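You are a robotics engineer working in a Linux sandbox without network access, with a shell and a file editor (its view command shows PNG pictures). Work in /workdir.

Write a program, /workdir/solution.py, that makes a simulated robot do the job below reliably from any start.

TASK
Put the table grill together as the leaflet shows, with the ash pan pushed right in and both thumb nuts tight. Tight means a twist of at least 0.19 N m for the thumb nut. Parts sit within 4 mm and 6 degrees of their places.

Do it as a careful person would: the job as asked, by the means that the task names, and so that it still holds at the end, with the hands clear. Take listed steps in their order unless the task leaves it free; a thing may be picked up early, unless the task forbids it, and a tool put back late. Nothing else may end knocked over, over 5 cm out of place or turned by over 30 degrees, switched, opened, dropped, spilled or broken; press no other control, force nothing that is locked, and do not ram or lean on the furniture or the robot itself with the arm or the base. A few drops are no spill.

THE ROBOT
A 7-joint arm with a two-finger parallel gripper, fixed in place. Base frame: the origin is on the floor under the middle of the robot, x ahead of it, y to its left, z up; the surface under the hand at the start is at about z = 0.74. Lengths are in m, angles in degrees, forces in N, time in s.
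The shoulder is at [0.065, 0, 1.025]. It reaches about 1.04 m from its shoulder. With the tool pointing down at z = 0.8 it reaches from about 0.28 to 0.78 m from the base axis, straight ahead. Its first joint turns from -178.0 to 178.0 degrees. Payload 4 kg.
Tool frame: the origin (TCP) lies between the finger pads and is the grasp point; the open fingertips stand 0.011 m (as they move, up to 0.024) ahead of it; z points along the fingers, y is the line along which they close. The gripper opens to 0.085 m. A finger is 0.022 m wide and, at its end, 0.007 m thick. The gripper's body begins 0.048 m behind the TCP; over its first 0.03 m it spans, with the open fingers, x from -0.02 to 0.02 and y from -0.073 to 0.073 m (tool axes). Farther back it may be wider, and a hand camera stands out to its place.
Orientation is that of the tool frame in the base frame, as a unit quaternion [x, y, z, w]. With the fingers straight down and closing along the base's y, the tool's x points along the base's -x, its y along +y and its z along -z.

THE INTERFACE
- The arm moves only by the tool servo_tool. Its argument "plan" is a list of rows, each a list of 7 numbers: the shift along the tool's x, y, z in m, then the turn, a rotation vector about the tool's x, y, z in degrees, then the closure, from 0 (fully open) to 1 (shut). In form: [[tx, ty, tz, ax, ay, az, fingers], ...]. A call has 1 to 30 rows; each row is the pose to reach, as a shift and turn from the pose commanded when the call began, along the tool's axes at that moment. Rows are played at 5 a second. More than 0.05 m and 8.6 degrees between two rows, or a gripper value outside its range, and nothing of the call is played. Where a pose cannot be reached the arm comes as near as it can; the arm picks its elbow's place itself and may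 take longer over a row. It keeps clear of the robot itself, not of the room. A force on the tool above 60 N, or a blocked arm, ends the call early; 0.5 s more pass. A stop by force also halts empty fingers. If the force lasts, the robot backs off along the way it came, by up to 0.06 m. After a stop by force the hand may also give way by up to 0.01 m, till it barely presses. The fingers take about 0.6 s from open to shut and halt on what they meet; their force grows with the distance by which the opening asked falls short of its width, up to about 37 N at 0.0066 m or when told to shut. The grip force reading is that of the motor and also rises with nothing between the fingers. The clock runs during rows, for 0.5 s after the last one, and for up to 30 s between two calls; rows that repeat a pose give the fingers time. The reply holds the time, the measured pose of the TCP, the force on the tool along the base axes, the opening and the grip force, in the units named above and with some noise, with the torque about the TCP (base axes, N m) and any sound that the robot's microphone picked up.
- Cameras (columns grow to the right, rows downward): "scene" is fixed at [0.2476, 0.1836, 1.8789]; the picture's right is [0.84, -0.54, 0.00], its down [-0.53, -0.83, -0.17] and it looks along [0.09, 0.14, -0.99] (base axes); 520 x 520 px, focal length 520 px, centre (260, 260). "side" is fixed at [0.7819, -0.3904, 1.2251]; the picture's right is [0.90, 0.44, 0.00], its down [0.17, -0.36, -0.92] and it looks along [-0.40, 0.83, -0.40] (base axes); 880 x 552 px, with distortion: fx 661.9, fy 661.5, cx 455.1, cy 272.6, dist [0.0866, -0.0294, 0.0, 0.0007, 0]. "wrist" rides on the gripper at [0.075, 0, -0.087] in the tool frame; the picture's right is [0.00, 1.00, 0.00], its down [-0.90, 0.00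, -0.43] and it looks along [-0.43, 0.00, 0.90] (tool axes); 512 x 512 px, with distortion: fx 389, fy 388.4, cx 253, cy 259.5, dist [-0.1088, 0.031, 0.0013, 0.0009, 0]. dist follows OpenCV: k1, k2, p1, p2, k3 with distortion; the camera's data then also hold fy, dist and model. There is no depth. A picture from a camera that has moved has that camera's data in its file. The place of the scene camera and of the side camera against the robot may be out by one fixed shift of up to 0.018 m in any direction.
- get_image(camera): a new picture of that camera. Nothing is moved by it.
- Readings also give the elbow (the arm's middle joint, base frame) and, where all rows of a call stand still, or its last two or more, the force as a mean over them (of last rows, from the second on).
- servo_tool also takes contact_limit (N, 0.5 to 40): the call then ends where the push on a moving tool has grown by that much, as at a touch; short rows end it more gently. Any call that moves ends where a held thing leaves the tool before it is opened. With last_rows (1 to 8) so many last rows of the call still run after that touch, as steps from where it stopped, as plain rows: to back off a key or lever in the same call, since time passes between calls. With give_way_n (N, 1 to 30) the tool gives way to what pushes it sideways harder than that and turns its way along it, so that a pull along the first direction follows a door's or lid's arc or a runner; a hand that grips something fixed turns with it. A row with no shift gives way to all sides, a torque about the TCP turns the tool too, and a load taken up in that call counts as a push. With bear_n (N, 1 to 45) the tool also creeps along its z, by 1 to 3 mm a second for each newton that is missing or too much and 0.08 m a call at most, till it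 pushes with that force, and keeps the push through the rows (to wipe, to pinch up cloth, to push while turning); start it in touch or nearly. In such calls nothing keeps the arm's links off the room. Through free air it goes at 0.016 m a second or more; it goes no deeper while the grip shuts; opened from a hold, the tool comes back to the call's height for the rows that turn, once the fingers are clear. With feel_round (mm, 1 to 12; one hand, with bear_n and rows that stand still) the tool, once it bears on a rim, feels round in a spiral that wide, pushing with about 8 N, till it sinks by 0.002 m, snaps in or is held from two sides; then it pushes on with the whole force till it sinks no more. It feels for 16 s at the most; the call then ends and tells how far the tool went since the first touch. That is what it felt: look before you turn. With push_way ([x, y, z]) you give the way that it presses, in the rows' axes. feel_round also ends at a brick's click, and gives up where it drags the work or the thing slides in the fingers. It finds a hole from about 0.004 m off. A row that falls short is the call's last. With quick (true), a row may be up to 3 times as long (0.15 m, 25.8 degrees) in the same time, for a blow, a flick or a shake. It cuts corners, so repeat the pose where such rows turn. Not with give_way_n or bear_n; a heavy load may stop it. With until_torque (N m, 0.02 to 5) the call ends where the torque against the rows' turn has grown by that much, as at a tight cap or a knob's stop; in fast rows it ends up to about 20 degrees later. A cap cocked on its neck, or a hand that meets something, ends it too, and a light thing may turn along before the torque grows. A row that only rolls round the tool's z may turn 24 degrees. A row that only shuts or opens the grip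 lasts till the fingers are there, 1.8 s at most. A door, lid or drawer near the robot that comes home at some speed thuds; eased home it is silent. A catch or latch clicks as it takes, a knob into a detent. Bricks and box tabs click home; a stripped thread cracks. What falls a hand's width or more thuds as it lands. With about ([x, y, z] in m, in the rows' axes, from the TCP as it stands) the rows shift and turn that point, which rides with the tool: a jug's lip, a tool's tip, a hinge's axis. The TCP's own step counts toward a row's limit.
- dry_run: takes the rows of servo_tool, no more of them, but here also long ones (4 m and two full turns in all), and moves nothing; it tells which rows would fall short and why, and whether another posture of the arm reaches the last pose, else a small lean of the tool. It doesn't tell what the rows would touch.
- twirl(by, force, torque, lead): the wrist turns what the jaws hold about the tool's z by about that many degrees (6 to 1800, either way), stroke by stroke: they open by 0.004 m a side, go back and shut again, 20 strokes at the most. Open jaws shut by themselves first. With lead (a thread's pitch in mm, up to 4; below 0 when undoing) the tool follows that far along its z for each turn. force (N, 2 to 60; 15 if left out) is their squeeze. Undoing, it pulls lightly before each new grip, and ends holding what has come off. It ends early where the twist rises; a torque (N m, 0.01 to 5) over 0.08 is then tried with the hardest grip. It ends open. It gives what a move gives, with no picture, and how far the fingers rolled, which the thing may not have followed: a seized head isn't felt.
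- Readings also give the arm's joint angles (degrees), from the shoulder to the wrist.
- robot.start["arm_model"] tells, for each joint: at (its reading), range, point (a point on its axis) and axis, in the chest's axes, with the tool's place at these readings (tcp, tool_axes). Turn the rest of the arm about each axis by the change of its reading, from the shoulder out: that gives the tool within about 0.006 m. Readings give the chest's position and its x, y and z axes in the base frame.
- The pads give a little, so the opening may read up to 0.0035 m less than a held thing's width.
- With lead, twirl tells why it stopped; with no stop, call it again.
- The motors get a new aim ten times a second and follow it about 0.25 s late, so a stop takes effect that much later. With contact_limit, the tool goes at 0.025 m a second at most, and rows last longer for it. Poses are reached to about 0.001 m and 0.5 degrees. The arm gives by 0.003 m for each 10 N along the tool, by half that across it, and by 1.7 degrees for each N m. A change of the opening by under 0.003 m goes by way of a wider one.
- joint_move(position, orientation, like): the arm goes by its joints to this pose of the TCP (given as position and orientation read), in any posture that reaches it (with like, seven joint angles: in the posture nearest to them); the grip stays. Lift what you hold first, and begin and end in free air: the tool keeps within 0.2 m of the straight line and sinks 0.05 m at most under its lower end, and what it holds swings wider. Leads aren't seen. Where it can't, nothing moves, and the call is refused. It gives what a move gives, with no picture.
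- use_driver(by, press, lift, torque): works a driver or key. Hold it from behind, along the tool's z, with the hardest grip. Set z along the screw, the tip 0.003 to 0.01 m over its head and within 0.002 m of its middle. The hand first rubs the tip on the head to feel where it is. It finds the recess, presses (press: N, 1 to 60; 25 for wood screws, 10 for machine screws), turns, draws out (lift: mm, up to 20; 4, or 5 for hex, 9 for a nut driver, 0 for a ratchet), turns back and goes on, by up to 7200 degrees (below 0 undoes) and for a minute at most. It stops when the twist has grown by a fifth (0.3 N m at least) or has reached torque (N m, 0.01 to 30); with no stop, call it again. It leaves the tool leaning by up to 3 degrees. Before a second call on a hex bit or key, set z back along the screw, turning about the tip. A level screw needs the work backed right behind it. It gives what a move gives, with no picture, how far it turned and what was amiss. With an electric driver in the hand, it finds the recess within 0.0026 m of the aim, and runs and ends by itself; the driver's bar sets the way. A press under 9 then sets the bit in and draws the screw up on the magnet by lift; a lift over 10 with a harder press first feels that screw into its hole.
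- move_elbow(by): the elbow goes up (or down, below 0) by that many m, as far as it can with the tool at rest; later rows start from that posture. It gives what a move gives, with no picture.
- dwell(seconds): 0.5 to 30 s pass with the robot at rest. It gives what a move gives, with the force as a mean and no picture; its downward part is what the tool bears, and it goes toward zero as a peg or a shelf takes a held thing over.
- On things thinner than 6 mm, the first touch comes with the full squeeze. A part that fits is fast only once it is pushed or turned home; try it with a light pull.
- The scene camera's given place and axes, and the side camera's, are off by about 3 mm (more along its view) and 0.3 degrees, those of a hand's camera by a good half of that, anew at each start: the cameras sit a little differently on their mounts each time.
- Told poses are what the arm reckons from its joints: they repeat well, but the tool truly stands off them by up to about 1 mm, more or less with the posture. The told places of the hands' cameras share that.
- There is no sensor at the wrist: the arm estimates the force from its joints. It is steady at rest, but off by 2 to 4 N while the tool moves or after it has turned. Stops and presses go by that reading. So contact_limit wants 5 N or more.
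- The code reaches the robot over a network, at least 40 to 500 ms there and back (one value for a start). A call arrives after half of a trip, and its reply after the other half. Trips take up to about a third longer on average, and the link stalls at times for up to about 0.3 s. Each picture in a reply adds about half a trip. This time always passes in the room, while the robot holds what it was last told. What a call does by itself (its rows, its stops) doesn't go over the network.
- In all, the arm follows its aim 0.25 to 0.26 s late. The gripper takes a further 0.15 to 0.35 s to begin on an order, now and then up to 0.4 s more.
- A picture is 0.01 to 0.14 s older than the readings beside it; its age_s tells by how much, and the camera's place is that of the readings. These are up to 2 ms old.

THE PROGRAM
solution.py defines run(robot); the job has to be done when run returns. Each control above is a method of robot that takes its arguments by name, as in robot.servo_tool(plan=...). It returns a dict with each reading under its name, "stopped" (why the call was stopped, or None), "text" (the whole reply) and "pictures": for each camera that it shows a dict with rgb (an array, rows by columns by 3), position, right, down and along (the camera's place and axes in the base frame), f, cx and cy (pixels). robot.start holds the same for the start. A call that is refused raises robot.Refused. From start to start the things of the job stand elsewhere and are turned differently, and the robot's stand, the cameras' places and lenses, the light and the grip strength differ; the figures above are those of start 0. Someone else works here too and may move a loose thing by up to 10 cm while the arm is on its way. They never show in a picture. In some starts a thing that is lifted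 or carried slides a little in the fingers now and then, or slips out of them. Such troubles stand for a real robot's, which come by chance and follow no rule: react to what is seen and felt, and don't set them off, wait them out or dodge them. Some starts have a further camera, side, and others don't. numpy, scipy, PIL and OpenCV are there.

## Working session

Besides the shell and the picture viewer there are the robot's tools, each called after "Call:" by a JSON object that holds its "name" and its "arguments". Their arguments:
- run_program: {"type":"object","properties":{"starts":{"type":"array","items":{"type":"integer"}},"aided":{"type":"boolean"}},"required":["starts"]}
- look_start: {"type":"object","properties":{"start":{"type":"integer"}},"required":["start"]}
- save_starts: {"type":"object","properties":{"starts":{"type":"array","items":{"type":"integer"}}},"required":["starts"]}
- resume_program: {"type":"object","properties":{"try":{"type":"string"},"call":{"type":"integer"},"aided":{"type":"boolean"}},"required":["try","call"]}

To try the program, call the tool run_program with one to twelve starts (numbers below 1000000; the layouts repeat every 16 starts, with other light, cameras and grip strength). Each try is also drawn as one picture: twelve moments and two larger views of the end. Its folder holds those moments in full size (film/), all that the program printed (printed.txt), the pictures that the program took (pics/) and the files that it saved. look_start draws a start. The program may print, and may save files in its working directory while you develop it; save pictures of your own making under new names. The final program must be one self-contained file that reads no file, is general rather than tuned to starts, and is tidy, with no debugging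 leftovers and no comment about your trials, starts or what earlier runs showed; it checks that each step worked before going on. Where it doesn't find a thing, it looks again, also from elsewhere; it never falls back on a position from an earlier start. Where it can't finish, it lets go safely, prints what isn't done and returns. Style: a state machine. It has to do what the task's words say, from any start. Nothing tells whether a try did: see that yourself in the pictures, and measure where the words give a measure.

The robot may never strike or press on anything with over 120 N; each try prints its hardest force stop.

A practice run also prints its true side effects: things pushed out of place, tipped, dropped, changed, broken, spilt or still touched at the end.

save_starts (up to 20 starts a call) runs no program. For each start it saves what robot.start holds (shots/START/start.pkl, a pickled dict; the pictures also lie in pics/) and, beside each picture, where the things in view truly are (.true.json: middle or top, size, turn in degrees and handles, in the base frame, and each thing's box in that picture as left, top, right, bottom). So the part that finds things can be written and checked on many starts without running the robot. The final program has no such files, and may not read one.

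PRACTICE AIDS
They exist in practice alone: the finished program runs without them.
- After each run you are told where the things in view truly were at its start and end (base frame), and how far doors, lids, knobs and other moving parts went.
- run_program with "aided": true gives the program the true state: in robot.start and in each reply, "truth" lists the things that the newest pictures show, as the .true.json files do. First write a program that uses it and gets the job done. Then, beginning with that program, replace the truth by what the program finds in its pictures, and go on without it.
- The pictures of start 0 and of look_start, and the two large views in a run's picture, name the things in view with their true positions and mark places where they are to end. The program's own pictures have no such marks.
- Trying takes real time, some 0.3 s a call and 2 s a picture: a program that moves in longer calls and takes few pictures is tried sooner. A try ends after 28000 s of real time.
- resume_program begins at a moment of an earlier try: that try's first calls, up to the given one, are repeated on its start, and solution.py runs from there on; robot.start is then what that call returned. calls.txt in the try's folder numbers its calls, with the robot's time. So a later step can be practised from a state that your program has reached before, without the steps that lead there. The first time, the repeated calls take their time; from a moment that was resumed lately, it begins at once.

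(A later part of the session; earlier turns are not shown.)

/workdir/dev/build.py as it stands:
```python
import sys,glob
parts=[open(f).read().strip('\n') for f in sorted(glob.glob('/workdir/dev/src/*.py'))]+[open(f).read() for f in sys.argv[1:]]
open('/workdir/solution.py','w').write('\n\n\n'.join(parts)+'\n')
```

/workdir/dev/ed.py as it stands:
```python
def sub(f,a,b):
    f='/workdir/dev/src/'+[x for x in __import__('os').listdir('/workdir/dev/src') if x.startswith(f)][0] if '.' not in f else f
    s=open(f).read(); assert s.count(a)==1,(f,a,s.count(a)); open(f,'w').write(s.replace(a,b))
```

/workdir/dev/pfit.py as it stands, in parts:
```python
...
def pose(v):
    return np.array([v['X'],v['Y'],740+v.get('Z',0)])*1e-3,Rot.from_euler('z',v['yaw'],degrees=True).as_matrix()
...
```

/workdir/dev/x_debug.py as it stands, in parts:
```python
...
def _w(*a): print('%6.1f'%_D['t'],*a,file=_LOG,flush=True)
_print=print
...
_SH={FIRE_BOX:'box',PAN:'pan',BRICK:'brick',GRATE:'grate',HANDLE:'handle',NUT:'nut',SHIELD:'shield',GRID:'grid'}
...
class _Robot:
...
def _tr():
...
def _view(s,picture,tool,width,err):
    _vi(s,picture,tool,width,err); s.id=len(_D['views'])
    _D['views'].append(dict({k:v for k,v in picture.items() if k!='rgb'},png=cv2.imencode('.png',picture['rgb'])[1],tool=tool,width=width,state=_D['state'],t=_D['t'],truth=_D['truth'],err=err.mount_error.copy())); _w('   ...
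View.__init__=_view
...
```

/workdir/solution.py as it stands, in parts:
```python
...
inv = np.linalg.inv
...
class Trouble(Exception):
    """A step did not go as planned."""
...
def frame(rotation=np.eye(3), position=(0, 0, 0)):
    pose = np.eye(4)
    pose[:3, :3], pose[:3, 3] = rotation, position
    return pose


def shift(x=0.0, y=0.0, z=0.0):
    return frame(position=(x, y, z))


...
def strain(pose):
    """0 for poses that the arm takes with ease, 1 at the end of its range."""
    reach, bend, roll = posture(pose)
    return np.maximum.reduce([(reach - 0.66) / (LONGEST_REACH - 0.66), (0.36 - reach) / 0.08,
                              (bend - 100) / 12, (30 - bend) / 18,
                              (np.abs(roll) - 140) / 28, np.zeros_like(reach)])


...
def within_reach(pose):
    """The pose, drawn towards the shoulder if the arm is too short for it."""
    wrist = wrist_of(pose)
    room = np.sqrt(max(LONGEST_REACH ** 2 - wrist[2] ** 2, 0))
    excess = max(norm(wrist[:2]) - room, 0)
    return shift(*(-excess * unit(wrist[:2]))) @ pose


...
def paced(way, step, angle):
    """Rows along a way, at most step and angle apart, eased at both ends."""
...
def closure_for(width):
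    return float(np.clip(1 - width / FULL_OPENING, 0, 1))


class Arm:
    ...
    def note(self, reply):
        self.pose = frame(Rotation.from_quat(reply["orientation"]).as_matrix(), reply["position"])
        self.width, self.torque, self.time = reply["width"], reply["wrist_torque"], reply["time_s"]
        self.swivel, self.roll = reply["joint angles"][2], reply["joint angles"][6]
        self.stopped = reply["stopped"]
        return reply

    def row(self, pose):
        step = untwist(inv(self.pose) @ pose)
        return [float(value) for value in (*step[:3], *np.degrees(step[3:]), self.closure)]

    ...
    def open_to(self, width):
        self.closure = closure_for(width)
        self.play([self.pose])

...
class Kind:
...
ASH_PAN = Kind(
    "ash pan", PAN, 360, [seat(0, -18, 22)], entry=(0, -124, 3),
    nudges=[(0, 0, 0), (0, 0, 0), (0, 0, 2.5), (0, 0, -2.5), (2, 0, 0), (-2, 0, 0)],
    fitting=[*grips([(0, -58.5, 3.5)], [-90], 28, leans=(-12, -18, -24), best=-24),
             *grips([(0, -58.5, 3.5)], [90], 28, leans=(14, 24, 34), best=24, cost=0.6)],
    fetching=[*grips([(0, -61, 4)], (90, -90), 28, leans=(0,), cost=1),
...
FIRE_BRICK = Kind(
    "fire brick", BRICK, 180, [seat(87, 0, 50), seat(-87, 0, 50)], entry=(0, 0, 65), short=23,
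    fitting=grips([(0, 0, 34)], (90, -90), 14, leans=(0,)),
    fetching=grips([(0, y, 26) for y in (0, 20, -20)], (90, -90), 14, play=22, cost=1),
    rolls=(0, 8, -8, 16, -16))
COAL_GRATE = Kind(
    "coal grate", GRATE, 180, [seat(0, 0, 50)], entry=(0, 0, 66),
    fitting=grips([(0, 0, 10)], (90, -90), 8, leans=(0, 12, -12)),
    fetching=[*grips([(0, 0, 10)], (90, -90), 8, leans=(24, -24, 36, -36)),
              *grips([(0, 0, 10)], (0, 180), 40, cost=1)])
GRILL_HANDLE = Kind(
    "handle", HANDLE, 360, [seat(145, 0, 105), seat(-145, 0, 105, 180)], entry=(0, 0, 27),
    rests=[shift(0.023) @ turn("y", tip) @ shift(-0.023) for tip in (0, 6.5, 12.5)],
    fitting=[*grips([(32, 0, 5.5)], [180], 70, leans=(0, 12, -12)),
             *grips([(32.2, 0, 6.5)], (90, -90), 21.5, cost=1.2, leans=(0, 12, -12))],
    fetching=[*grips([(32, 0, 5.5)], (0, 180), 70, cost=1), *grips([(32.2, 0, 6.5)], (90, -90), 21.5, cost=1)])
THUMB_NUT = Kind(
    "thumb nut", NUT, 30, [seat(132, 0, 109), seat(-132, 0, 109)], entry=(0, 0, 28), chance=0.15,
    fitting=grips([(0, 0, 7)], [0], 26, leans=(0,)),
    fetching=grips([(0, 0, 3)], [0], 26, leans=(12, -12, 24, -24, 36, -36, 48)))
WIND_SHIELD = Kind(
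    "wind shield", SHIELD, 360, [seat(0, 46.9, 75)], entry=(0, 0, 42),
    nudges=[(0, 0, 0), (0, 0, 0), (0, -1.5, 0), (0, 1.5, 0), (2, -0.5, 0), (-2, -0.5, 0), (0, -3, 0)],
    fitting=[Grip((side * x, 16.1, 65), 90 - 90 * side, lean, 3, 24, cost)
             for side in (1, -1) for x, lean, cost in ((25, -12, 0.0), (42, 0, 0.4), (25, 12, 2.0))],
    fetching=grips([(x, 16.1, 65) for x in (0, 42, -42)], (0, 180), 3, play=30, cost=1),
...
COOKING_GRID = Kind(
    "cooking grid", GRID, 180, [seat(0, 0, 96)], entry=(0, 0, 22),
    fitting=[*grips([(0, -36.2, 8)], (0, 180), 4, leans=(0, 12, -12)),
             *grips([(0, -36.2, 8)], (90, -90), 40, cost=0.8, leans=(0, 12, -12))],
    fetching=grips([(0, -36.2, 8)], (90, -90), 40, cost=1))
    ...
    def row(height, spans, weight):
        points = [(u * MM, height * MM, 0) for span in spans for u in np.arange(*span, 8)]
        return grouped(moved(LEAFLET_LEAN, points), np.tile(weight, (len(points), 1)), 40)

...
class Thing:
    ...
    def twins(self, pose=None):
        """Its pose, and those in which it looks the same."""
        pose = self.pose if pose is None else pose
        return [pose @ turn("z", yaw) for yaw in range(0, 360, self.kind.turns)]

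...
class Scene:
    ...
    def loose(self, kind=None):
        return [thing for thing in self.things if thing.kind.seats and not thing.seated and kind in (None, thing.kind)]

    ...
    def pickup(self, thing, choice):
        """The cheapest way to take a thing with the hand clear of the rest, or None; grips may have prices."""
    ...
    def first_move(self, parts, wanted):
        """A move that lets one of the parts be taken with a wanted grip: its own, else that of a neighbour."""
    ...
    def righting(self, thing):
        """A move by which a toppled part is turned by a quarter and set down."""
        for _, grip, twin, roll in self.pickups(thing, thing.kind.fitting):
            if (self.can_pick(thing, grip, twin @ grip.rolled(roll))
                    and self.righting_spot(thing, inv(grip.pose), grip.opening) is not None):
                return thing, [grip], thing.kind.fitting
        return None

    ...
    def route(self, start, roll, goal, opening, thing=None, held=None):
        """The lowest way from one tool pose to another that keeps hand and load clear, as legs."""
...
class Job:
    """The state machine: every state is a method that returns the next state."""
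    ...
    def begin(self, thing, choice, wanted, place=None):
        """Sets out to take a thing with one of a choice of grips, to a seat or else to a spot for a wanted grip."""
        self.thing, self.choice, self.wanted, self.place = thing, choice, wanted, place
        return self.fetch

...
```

```bash
cd /workdir/dev; cp x_exp.py x_exp1.py; cat > x_exp.py <<'E'
import random
class Exp(Job):
    def __init__(s,robot):
        super().__init__(robot); s.rng=random.Random(int(robot.start['position'][0]*1e6))
        s.todo=[GRILL_HANDLE,COAL_GRATE,ASH_PAN,COOKING_GRID,GRILL_HANDLE,FIRE_BRICK,WIND_SHIELD,COAL_GRATE,ASH_PAN,GRILL_HANDLE,COOKING_GRID,FIRE_BRICK,GRILL_HANDLE,THUMB_NUT,THUMB_NUT]
        s.lost=[]; s.cur=None; s.n=0
    def choose(s):
        s.n+=1
        t=s.thing
        if t and t.kind.upright is GRILL_HANDLE and t.kind.becomes and t not in s.lost and s.n<8 and s.troubles<3: return s.plan_righting
        while s.cur or s.todo:
            if not s.cur or s.n>8:
                if not s.todo: break
                s.cur=s.todo.pop(0); s.n=0; s.visits=s.troubles=0
            opts=[(p[0],t) for t in s.scene.loose(s.cur) if t not in s.lost and (p:=s.scene.pickup(t,s.cur.fitting))]
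            if opts: return s.begin(s.rng.choice(opts)[1],s.cur.fitting,s.cur.fitting,0)
            s.cur=None
        return s.finish
    def plan_righting(s):
        scene,thing=s.scene,s.thing
        if move:=scene.righting(thing) or scene.first_move([thing],thing.kind.fitting): return s.begin(*move)
        _w('PRINT','no righting'); s.lost.append(thing); return s.choose
    def line_up(s):
        arm,k=s.arm,s.thing.kind; s.cur=None
        goal=min((s.scene.box.pose@shift(*k.entry)@p@inv(s.held) for p in s.thing.twins(k.seats[0])),key=lambda p:strain(p))
        if strain(goal)>1: goal=within_reach(frame(arm.pose[:3,:3],s.scene.box.pose[:3,3]+[0,0,.18]))
        rows=[p for w in s.scene.route(arm.pose,arm.roll,goal,arm.width,s.thing,s.held) for p in paced(w,.03,6)]
        n=min(s.rng.randint(6,11),len(rows)-3); plan=[arm.row(p) for p in rows[:n+1]]
        for r in plan[n-1:]: r[6]=closure_for(arm.width+.012)
        arm.closure=plan[-1][6]; arm.note(s.robot.servo_tool(plan=plan)); arm.open_to(0)
        _w('PRINT','DROP',k.name,n,arm.pose[:3,3]); s.n=0; s.visits=s.troubles=0
        raise Trouble('dropped')
    def sweep(s,*a): return Job.sweep(s,*a) if s.scene.table is None else []
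    def seek(s):
        try: r=Job.seek(s); _w('PRINT','FOUND',s.thing.kind.name,s.thing.kind.upright.lies.index(s.thing.kind),_tr()); return r
        except Trouble:
            _w('PRINT','LOST',s.thing.kind.name,_tr()); s.lost.append(s.thing); s.troubles=0; return s.choose
def run(robot):
    t=time.time(); job=Exp(_Robot(robot)); _D['job']=job
    try: job.run()
    except Exception: _w(traceback.format_exc()); _print(traceback.format_exc()[-900:])
    _w('END real %.0f cpu %.0f'%(time.time()-t,time.process_time()))
    pickle.dump(dict(views=_D['views'],matches=_D['matches'],things=[(t.kind.name,t.pose,t.seated) for t in job.scene.things]),open('dbg.pkl','wb'))
LONGEST_TIME=950
E
python3 - <<'E'
from ed import *
sub('/workdir/dev/x_debug.py',"err=err.mount_error.copy()));","err=err.mount_error.copy(),scene=[(_SH.get(t.shape,'leaflet'),t.pose,t.seated,t is _D['job'].thing) for t in _D['job'].scene.things],origin=_D['job'].origin));")
E
python3 build.py x_debug.py x_exp.py; python3 -c "
import ast;ast.parse(open('/workdir/solution.py').read())"; cp -r src src_020
```

```text
(no output)
```

Call:
{"name": "run_program", "arguments": {"starts": [48,50,51,53,54,57,58,60,61,63], "aided": true}}

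```text
start 48: the program ran to its end; ended at 521 s after 242 calls; force stops 0; side effects: grill brick1 was dropped, not set down; grill brick0 was dropped, not set down; grill handle1 was dropped, not set down; grill handle0 was dropped, not set down; picture: runs/020_start48/film.png
truly, at the start (base frame, m): grill fire box middle [0.439, 0.482, 0.801], turned -57.0 degrees; ash pan middle [0.621, 0.26, 0.754], turned 125.0 degrees; coal grate middle [0.156, 0.596, 0.753], turned -46.0 degrees; cooking grid middle [0.211, 0.744, 0.754], turned -36.0 degrees; wind shield middle [0.738, 0.431, 0.787], turned 121.0 degrees; fire brick middle [0.015, 0.653, 0.763], turned 148.0 degrees; grill handle middle [0.085, 0.501, 0.752], turned 117.0 degrees; fire brick middle [0.42, 0.148, 0.763], turned -72.0 degrees; grill handle middle [0.526, 0.104, 0.752], turned -79.0 degrees; thumb nut middle [0.318, 0.319, 0.748], turned -144.0 degrees; thumb nut middle [0.442, 0.25, 0.748], turned -139.0 degrees
truly, at the end (base frame, m): grill fire box middle [0.439, 0.482, 0.801], turned -57.0 degrees; ash pan middle [0.618, 0.258, 0.754], turned 125.0 degrees; coal grate middle [0.156, 0.596, 0.753], turned -46.0 degrees; cooking grid middle [0.3, 0.666, 0.809], turned -44.0 degrees; wind shield middle [0.698, 0.387, 0.758], turned 113.0 degrees; fire brick middle [0.063, 0.632, 0.752], turned 151.0 degrees; grill handle middle [0.173, 0.511, 0.76], turned 145.0 degrees; fire brick middle [0.42, 0.152, 0.763], turned -70.0 degrees; grill handle middle [0.482, 0.272, 0.761], turned -47.0 degrees; thumb nut middle [0.375, 0.342, 0.748], turned 172.0 degrees; thumb nut middle [0.452, 0.356, 0.753], turned -58.0 degrees
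line_up: dropped
line_up: dropped
line_up: dropped
fetch: the fire brick is not in the fingers
line_up: dropped
line_up: dropped
line_up: dropped
fetch: the fingers did not close on the part
fetch: the fingers did not close on the part
line_up: dropped
line_up: dropped
line_up: dropped
The grill is put together.

start 50: the program ran to its end; ended at 583 s after 256 calls; force stops 0; side effects: grill grate was dropped, not set down; grill shield was dropped, not set down; grill handle1 was dropped, not set down; grill handle0 was dropped, not set down; grill brick1 was dropped, not set down; picture: runs/020_start50/film.png
truly, at the start (base frame, m): grill fire box middle [0.407, 0.536, 0.801], turned 132.0 degrees; ash pan middle [0.539, 0.303, 0.754], turned 45.0 degrees; coal grate middle [0.128, 0.644, 0.753], turned -45.0 degrees; cooking grid middle [0.158, 0.828, 0.754], turned 124.0 degrees; wind shield middle [0.717, 0.073, 0.787], turned 126.0 degrees; fire brick middle [-0.027, 0.788, 0.763], turned -149.0 degrees; grill handle middle [0.082, 0.516, 0.752], turned 118.0 degrees; fire brick middle [0.455, 0.117, 0.763], turned 177.0 degrees; grill handle middle [0.34, 0.374, 0.752], turned 73.0 degrees; thumb nut middle [0.275, 0.514, 0.748], turned 126.0 degrees; thumb nut middle [0.423, 0.261, 0.748], turned -80.0 degrees
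truly, at the end (base frame, m): grill fire box middle [0.407, 0.536, 0.801], turned 132.0 degrees; ash pan middle [0.44, 0.341, 0.754], turned 105.0 degrees; coal grate middle [0.213, 0.628, 0.755], turned -45.0 degrees; cooking grid middle [0.158, 0.828, 0.754], turned 124.0 degrees; wind shield middle [0.657, 0.057, 0.758], turned 121.0 degrees; fire brick middle [-0.027, 0.788, 0.763], turned -149.0 degrees; grill handle middle [0.195, 0.543, 0.76], turned 129.0 degrees; fire brick middle [0.539, 0.18, 0.747], turned -38.0 degrees; grill handle middle [0.221, 0.509, 0.752], turned -70.0 degrees; thumb nut middle [0.275, 0.514, 0.748], turned 126.0 degrees; thumb nut middle [0.424, 0.247, 0.748], turned -72.0 degrees
line_up: dropped
line_up: dropped
line_up: dropped
line_up: dropped
line_up: dropped
line_up: dropped
line_up: dropped
line_up: dropped
line_up: dropped
fetch: the fingers met something
fetch: the fingers met something
fetch: the fingers met something
fetch: the fingers met something
fetch: the fingers met something
fetch: the fingers met something
fetch: the fingers met something
Not done: ash pan, fire brick, fire brick, coal grate, handle, handle, thumb nut, thumb nut, wind shield, cooking grid

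start 51: the program ran to its end; ended at 618 s after 294 calls; force stops 0; side effects: grill grid was dropped, not set down; grill handle0 was dropped, not set down; grill handle1 was dropped, not set down; grill shield was dropped, not set down; grill brick0 was dropped, not set down; picture: runs/020_start51/film.png
truly, at the start (base frame, m): grill fire box middle [0.393, 0.388, 0.801], turned -46.0 degrees; ash pan middle [0.597, 0.154, 0.754], turned -11.0 degrees; coal grate middle [0.107, 0.591, 0.753], turned -35.0 degrees; cooking grid middle [0.193, 0.741, 0.754], turned 142.0 degrees; wind shield middle [0.754, 0.389, 0.787], turned 137.0 degrees; fire brick middle [-0.04, 0.649, 0.763], turned 112.0 degrees; grill handle middle [0.023, 0.48, 0.752], turned 22.0 degrees; fire brick middle [0.468, 0.093, 0.763], turned -148.0 degrees; grill handle middle [0.252, 0.286, 0.752], turned 35.0 degrees; thumb nut middle [0.144, 0.424, 0.748], turned 147.0 degrees; thumb nut middle [0.339, 0.251, 0.748], turned 105.0 degrees
truly, at the end (base frame, m): grill fire box middle [0.393, 0.388, 0.801], turned -46.0 degrees; ash pan middle [0.568, 0.285, 0.804], turned 10.0 degrees; coal grate middle [0.169, 0.55, 0.753], turned -34.0 degrees; cooking grid middle [0.225, 0.715, 0.754], turned 143.0 degrees; wind shield middle [0.71, 0.386, 0.758], turned 140.0 degrees; fire brick middle [0.033, 0.641, 0.763], turned 115.0 degrees; grill handle middle [0.185, 0.45, 0.764], turned 150.0 degrees; fire brick middle [0.471, 0.093, 0.763], turned -149.0 degrees; grill handle middle [0.204, 0.244, 0.752], turned 22.0 degrees; thumb nut middle [0.144, 0.424, 0.748], turned 146.0 degrees; thumb nut middle [0.384, 0.265, 0.748], turned 72.0 degrees
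line_up: dropped
fetch: the fingers did not close on the part
line_up: dropped
line_up: dropped
line_up: dropped
line_up: dropped
line_up: dropped
line_up: dropped
line_up: dropped
fetch: the arm was stopped: stopped in row 6: the held thing left the tool; the commanded pose is now the measured one
line_up: dropped
line_up: dropped
fetch: the fire brick is not in the fingers
line_up: dropped
line_up: dropped
line_up: dropped
The grill is put together.

start 53: the program ran to its end; ended at 730 s after 316 calls; force stops 0; side effects: grill handle0 was dropped, not set down; grill grate was dropped, not set down; grill shield was dropped, not set down; grill grid was dropped, not set down; grill brick1 was dropped, not set down; grill brick0 was dropped, not set down; picture: runs/020_start53/film.png
truly, at the start (base frame, m): grill fire box middle [0.551, 0.154, 0.801], turned 176.0 degrees; ash pan middle [0.586, -0.176, 0.754], turned -14.0 degrees; coal grate middle [0.551, 0.424, 0.753], turned -86.0 degrees; cooking grid middle [0.683, 0.411, 0.754], turned -90.0 degrees; wind shield middle [0.739, -0.101, 0.787], turned 105.0 degrees; fire brick middle [0.453, 0.619, 0.763], turned 10.0 degrees; grill handle middle [0.422, 0.463, 0.752], turned 135.0 degrees; fire brick middle [0.376, 0.007, 0.763], turned -7.0 degrees; grill handle middle [0.425, -0.179, 0.752], turned -73.0 degrees; thumb nut middle [0.595, 0.275, 0.748], turned 71.0 degrees; thumb nut middle [0.565, 0.015, 0.748], turned -179.0 degrees
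truly, at the end (base frame, m): grill fire box middle [0.551, 0.154, 0.801], turned 176.0 degrees; ash pan middle [0.636, -0.079, 0.761], turned 22.0 degrees; coal grate middle [0.559, 0.398, 0.753], turned -78.0 degrees; cooking grid middle [0.672, 0.365, 0.758], turned -103.0 degrees; wind shield middle [0.683, -0.003, 0.766], turned 148.0 degrees; fire brick middle [0.452, 0.571, 0.747], turned 162.0 degrees; grill handle middle [0.46, 0.248, 0.752], turned 163.0 degrees; fire brick middle [0.363, 0.027, 0.747], turned 179.0 degrees; grill handle middle [0.425, -0.179, 0.752], turned -73.0 degrees; thumb nut middle [0.587, 0.261, 0.748], turned 76.0 degrees; thumb nut middle [0.566, 0.015, 0.749], turned -179.0 degrees
line_up: dropped
line_up: dropped
line_up: dropped
line_up: dropped
line_up: dropped
line_up: dropped
line_up: dropped
fetch: the fingers did not close on the part
fetch: the fingers did not close on the part
fetch: the fingers did not close on the part
fetch: the fingers did not close on the part
fetch: the fingers did not close on the part
fetch: the fingers did not close on the part
line_up: dropped
line_up: dropped
line_up: dropped
line_up: dropped
The grill is put together.

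start 54: the program ran to its end; ended at 810 s after 416 calls; force stops 0; side effects: grill handle0 was dropped, not set down; grill brick1 was dropped, not set down; grill handle1 was dropped, not set down; grill grid was dropped, not set down; grill shield was dropped, not set down; grill brick0 was dropped, not set down; picture: runs/020_start54/film.png
truly, at the start (base frame, m): grill fire box middle [0.553, 0.115, 0.801], turned -77.0 degrees; ash pan middle [0.572, -0.167, 0.754], turned -96.0 degrees; coal grate middle [0.491, 0.399, 0.753], turned -96.0 degrees; cooking grid middle [0.63, 0.512, 0.754], turned 90.0 degrees; wind shield middle [0.775, -0.038, 0.787], turned 70.0 degrees; fire brick middle [0.485, 0.556, 0.763], turned -70.0 degrees; grill handle middle [0.369, 0.496, 0.752], turned -101.0 degrees; fire brick middle [0.394, -0.229, 0.763], turned -54.0 degrees; grill handle middle [0.372, 0.055, 0.752], turned 47.0 degrees; thumb nut middle [0.394, 0.148, 0.748], turned -96.0 degrees; thumb nut middle [0.349, -0.063, 0.748], turned 82.0 degrees
truly, at the end (base frame, m): grill fire box middle [0.553, 0.115, 0.801], turned -77.0 degrees; ash pan middle [0.565, -0.159, 0.754], turned -100.0 degrees; coal grate middle [0.521, 0.289, 0.814], turned 103.0 degrees; cooking grid middle [0.632, 0.492, 0.754], turned 92.0 degrees; wind shield middle [0.701, -0.008, 0.758], turned 68.0 degrees; fire brick middle [0.498, 0.528, 0.763], turned -69.0 degrees; grill handle middle [0.381, 0.284, 0.752], turned 120.0 degrees; fire brick middle [0.464, -0.164, 0.747], turned 94.0 degrees; grill handle middle [0.414, 0.029, 0.752], turned 95.0 degrees; thumb nut middle [0.394, 0.148, 0.748], turned -96.0 degrees; thumb nut middle [0.471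, -0.048, 0.751], turned 21.0 degrees
line_up: dropped
line_up: dropped
line_up: dropped
line_up: dropped
line_up: dropped
line_up: dropped
line_up: dropped
fetch: the arm was stopped: stopped in row 6: the held thing left the tool; the commanded pose is now the measured one
line_up: dropped
line_up: dropped
line_up: dropped
line_up: dropped
line_up: dropped
line_up: dropped
line_up: dropped
The grill is put together.

start 57: the program ran to its end; ended at 607 s after 286 calls; force stops 0; side effects: grill handle0 was dropped, not set down; grill brick0 was dropped, not set down; grill shield was dropped, not set down; grill handle1 was dropped, not set down; grill grid was dropped, not set down; grill grate was dropped, not set down; picture: runs/020_start57/film.png
truly, at the start (base frame, m): grill fire box middle [0.488, 0.428, 0.801], turned -40.0 degrees; ash pan middle [0.688, 0.132, 0.754], turned 140.0 degrees; coal grate middle [0.023, 0.594, 0.753], turned -57.0 degrees; cooking grid middle [0.258, 0.639, 0.754], turned 162.0 degrees; wind shield middle [0.727, 0.247, 0.787], turned -45.0 degrees; fire brick middle [0.252, 0.342, 0.763], turned 134.0 degrees; grill handle middle [0.403, 0.295, 0.752], turned -51.0 degrees; fire brick middle [0.741, 0.384, 0.763], turned -89.0 degrees; grill handle middle [0.538, 0.096, 0.752], turned 142.0 degrees; thumb nut middle [0.23, 0.475, 0.748], turned 164.0 degrees; thumb nut middle [0.506, 0.208, 0.748], turned -101.0 degrees
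truly, at the end (base frame, m): grill fire box middle [0.488, 0.428, 0.801], turned -40.0 degrees; ash pan middle [0.696, 0.13, 0.754], turned 143.0 degrees; coal grate middle [0.117, 0.595, 0.753], turned -53.0 degrees; cooking grid middle [0.415, 0.626, 0.755], turned 143.0 degrees; wind shield middle [0.674, 0.382, 0.768], turned -52.0 degrees; fire brick middle [0.35, 0.376, 0.763], turned 136.0 degrees; grill handle middle [0.378, 0.296, 0.752], turned 155.0 degrees; fire brick middle [0.742, 0.41, 0.747], turned -112.0 degrees; grill handle middle [0.606, 0.082, 0.752], turned 153.0 degrees; thumb nut middle [0.253, 0.473, 0.748], turned 167.0 degrees; thumb nut middle [0.54, 0.25, 0.748], turned -148.0 degrees; table grill leaflet middle [0.467, 0.765, 0.873], turned -39.0 degrees
line_up: dropped
line_up: dropped
line_up: dropped
line_up: dropped
line_up: dropped
line_up: dropped
line_up: dropped
line_up: dropped
line_up: dropped
line_up: dropped
line_up: dropped
line_up: dropped
The grill is put together.

start 58: the program ran to its end; ended at 547 s after 248 calls; force stops 0; side effects: grill grate was dropped, not set down; grill handle0 was dropped, not set down; grill brick1 was dropped, not set down; grill grid was dropped, not set down; grill drawer was dropped, not set down; picture: runs/020_start58/film.png
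truly, at the start (base frame, m): grill fire box middle [0.586, 0.409, 0.801], turned 35.0 degrees; ash pan middle [0.63, 0.133, 0.754], turned -36.0 degrees; coal grate middle [0.234, 0.521, 0.753], turned -66.0 degrees; cooking grid middle [0.366, 0.629, 0.754], turned -30.0 degrees; wind shield middle [0.845, 0.298, 0.787], turned -123.0 degrees; fire brick middle [0.361, 0.408, 0.763], turned 138.0 degrees; grill handle middle [0.074, 0.635, 0.752], turned 66.0 degrees; fire brick middle [0.743, -0.025, 0.763], turned 141.0 degrees; grill handle middle [0.385, 0.265, 0.752], turned 45.0 degrees; thumb nut middle [0.3, 0.332, 0.748], turned -127.0 degrees; thumb nut middle [0.428, 0.146, 0.748], turned 70.0 degrees
truly, at the end (base frame, m): grill fire box middle [0.586, 0.409, 0.801], turned 35.0 degrees; ash pan middle [0.668, 0.296, 0.754], turned -48.0 degrees; coal grate middle [0.377, 0.502, 0.768], turned -93.0 degrees; cooking grid middle [0.424, 0.598, 0.754], turned -51.0 degrees; wind shield middle [0.845, 0.298, 0.787], turned -123.0 degrees; fire brick middle [0.466, 0.42, 0.763], turned 139.0 degrees; grill handle middle [0.385, 0.535, 0.782], turned 25.0 degrees; fire brick middle [0.741, 0.033, 0.763], turned 139.0 degrees; grill handle middle [0.385, 0.265, 0.752], turned 45.0 degrees; thumb nut middle [0.3, 0.332, 0.748], turned -127.0 degrees; thumb nut middle [0.486, 0.211, 0.748], turned 76.0 degrees
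line_up: dropped
line_up: dropped
line_up: dropped
line_up: dropped
line_up: dropped
line_up: dropped
line_up: dropped
line_up: dropped
line_up: dropped
line_up: dropped
line_up: dropped
line_up: dropped
The grill is put together.

start 60: the program ran to its end; ended at 470 s after 219 calls; force stops 0; side effects: grill handle0 was dropped, not set down; grill brick1 was dropped, not set down; grill grate was dropped, not set down; grill shield was dropped, not set down; grill handle1 was dropped, not set down; picture: runs/020_start60/film.png
truly, at the start (base frame, m): grill fire box middle [0.606, 0.147, 0.801], turned -93.0 degrees; ash pan middle [0.619, -0.153, 0.754], turned -70.0 degrees; coal grate middle [0.516, 0.506, 0.753], turned 19.0 degrees; cooking grid middle [0.702, 0.503, 0.754], turned -101.0 degrees; wind shield middle [0.845, -0.05, 0.787], turned 128.0 degrees; fire brick middle [0.432, 0.363, 0.763], turned -88.0 degrees; grill handle middle [0.413, 0.641, 0.752], turned -93.0 degrees; fire brick middle [0.425, -0.284, 0.763], turned 32.0 degrees; grill handle middle [0.433, -0.148, 0.752], turned -11.0 degrees; thumb nut middle [0.471, 0.237, 0.748], turned 30.0 degrees; thumb nut middle [0.435, 0.142, 0.748], turned 61.0 degrees
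truly, at the end (base frame, m): grill fire box middle [0.606, 0.147, 0.801], turned -93.0 degrees; ash pan middle [0.632, -0.035, 0.754], turned -80.0 degrees; coal grate middle [0.542, 0.461, 0.753], turned 5.0 degrees; cooking grid middle [0.702, 0.503, 0.754], turned -101.0 degrees; wind shield middle [0.767, -0.028, 0.758], turned 101.0 degrees; fire brick middle [0.432, 0.363, 0.763], turned -88.0 degrees; grill handle middle [0.512, 0.528, 0.76], turned -92.0 degrees; fire brick middle [0.521, -0.178, 0.763], turned 53.0 degrees; grill handle middle [0.381, -0.067, 0.752], turned -14.0 degrees; thumb nut middle [0.471, 0.237, 0.748], turned 30.0 degrees; thumb nut middle [0.487, 0.114, 0.748], turned 14.0 degrees
line_up: dropped
line_up: dropped
line_up: dropped
line_up: dropped
line_up: dropped
line_up: dropped
line_up: dropped
line_up: dropped
line_up: dropped
line_up: dropped
line_up: dropped
line_up: dropped
The grill is put together.

start 61: the program ran to its end; ended at 655 s after 290 calls; force stops 0; side effects: grill handle0 was dropped, not set down; grill brick1 was dropped, not set down; grill drawer was dropped, not set down; grill handle1 was dropped, not set down; grill grate was dropped, not set down; grill shield was dropped, not set down; picture: runs/020_start61/film.png
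truly, at the start (base frame, m): grill fire box middle [0.366, 0.539, 0.801], turned -60.0 degrees; ash pan middle [0.562, 0.33, 0.754], turned -33.0 degrees; coal grate middle [0.109, 0.706, 0.753], turned -45.0 degrees; cooking grid middle [0.232, 0.822, 0.754], turned -40.0 degrees; wind shield middle [0.591, 0.06, 0.787], turned 174.0 degrees; fire brick middle [-0.052, 0.757, 0.763], turned -7.0 degrees; grill handle middle [0.029, 0.596, 0.752], turned 109.0 degrees; fire brick middle [0.203, 0.396, 0.763], turned 67.0 degrees; grill handle middle [0.469, 0.196, 0.752], turned -158.0 degrees; thumb nut middle [0.081, 0.482, 0.748], turned -110.0 degrees; thumb nut middle [0.281, 0.41, 0.748], turned -179.0 degrees
truly, at the end (base frame, m): grill fire box middle [0.367, 0.538, 0.801], turned -60.0 degrees; ash pan middle [0.501, 0.389, 0.754], turned -12.0 degrees; coal grate middle [0.224, 0.683, 0.756], turned -53.0 degrees; cooking grid middle [0.232, 0.822, 0.754], turned -40.0 degrees; wind shield middle [0.595, 0.085, 0.758], turned 179.0 degrees; fire brick middle [-0.052, 0.757, 0.763], turned -7.0 degrees; grill handle middle [0.036, 0.577, 0.752], turned 117.0 degrees; fire brick middle [0.206, 0.399, 0.763], turned 66.0 degrees; grill handle middle [0.414, 0.253, 0.752], turned 152.0 degrees; thumb nut middle [0.18, 0.489, 0.748], turned -120.0 degrees; thumb nut middle [0.281, 0.41, 0.748], turned -179.0 degrees
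line_up: dropped
line_up: dropped
line_up: dropped
fetch: the handle is not in the fingers
line_up: dropped
line_up: dropped
line_up: dropped
line_up: dropped
line_up: dropped
line_up: dropped
line_up: dropped
line_up: dropped
line_up: dropped
line_up: dropped
The grill is put together.

start 63: the program ran to its end; ended at 957 s after 431 calls; force stops 0; side effects: grill handle1 was dropped, not set down; grill grid was dropped, not set down; grill handle0 was dropped, not set down; grill brick0 was dropped, not set down; grill brick1 was dropped, not set down; grill shield was dropped, not set down; picture: runs/020_start63/film.png
truly, at the start (base frame, m): grill fire box middle [0.393, 0.462, 0.801], turned -40.0 degrees; ash pan middle [0.572, 0.212, 0.754], turned -75.0 degrees; coal grate middle [0.059, 0.51, 0.753], turned 53.0 degrees; cooking grid middle [0.201, 0.693, 0.754], turned -43.0 degrees; wind shield middle [0.776, 0.358, 0.787], turned -96.0 degrees; fire brick middle [0.036, 0.692, 0.763], turned -162.0 degrees; grill handle middle [0.228, 0.402, 0.752], turned -149.0 degrees; fire brick middle [0.674, 0.021, 0.763], turned -57.0 degrees; grill handle middle [0.475, 0.068, 0.752], turned 143.0 degrees; thumb nut middle [0.164, 0.485, 0.748], turned -51.0 degrees; thumb nut middle [0.393, 0.306, 0.748], turned -133.0 degrees
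truly, at the end (base frame, m): grill fire box middle [0.393, 0.462, 0.801], turned -40.0 degrees; ash pan middle [0.554, 0.271, 0.754], turned -71.0 degrees; coal grate middle [0.138, 0.521, 0.762], turned 26.0 degrees; cooking grid middle [0.25, 0.63, 0.754], turned -54.0 degrees; wind shield middle [0.859, 0.339, 0.758], turned -79.0 degrees; fire brick middle [0.097, 0.646, 0.747], turned -22.0 degrees; grill handle middle [0.283, 0.435, 0.752], turned -146.0 degrees; fire brick middle [0.695, 0.001, 0.747], turned 128.0 degrees; grill handle middle [0.481, 0.028, 0.752], turned -109.0 degrees; thumb nut middle [0.165, 0.483, 0.749], turned -51.0 degrees; thumb nut middle [0.419, 0.323, 0.748], turned 172.0 degrees; table grill leaflet middle [0.473, 0.703, 0.873], turned -49.0 degrees
line_up: dropped
fetch: the fingers did not close on the part
fetch: the fingers did not close on the part
line_up: dropped
line_up: dropped
line_up: dropped
fetch: the fingers did not close on the part
fetch: the fingers did not close on the part
line_up: dropped
line_up: dropped
line_up: dropped
line_up: dropped
line_up: dropped
line_up: dropped
line_up: dropped
fetch: the fingers did not close on the part
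line_up: dropped
line_up: dropped
line_up: dropped
Not done: ash pan, fire brick, fire brick, coal grate, handle, handle, thumb nut, thumb nut, wind shield, cooking grid
```

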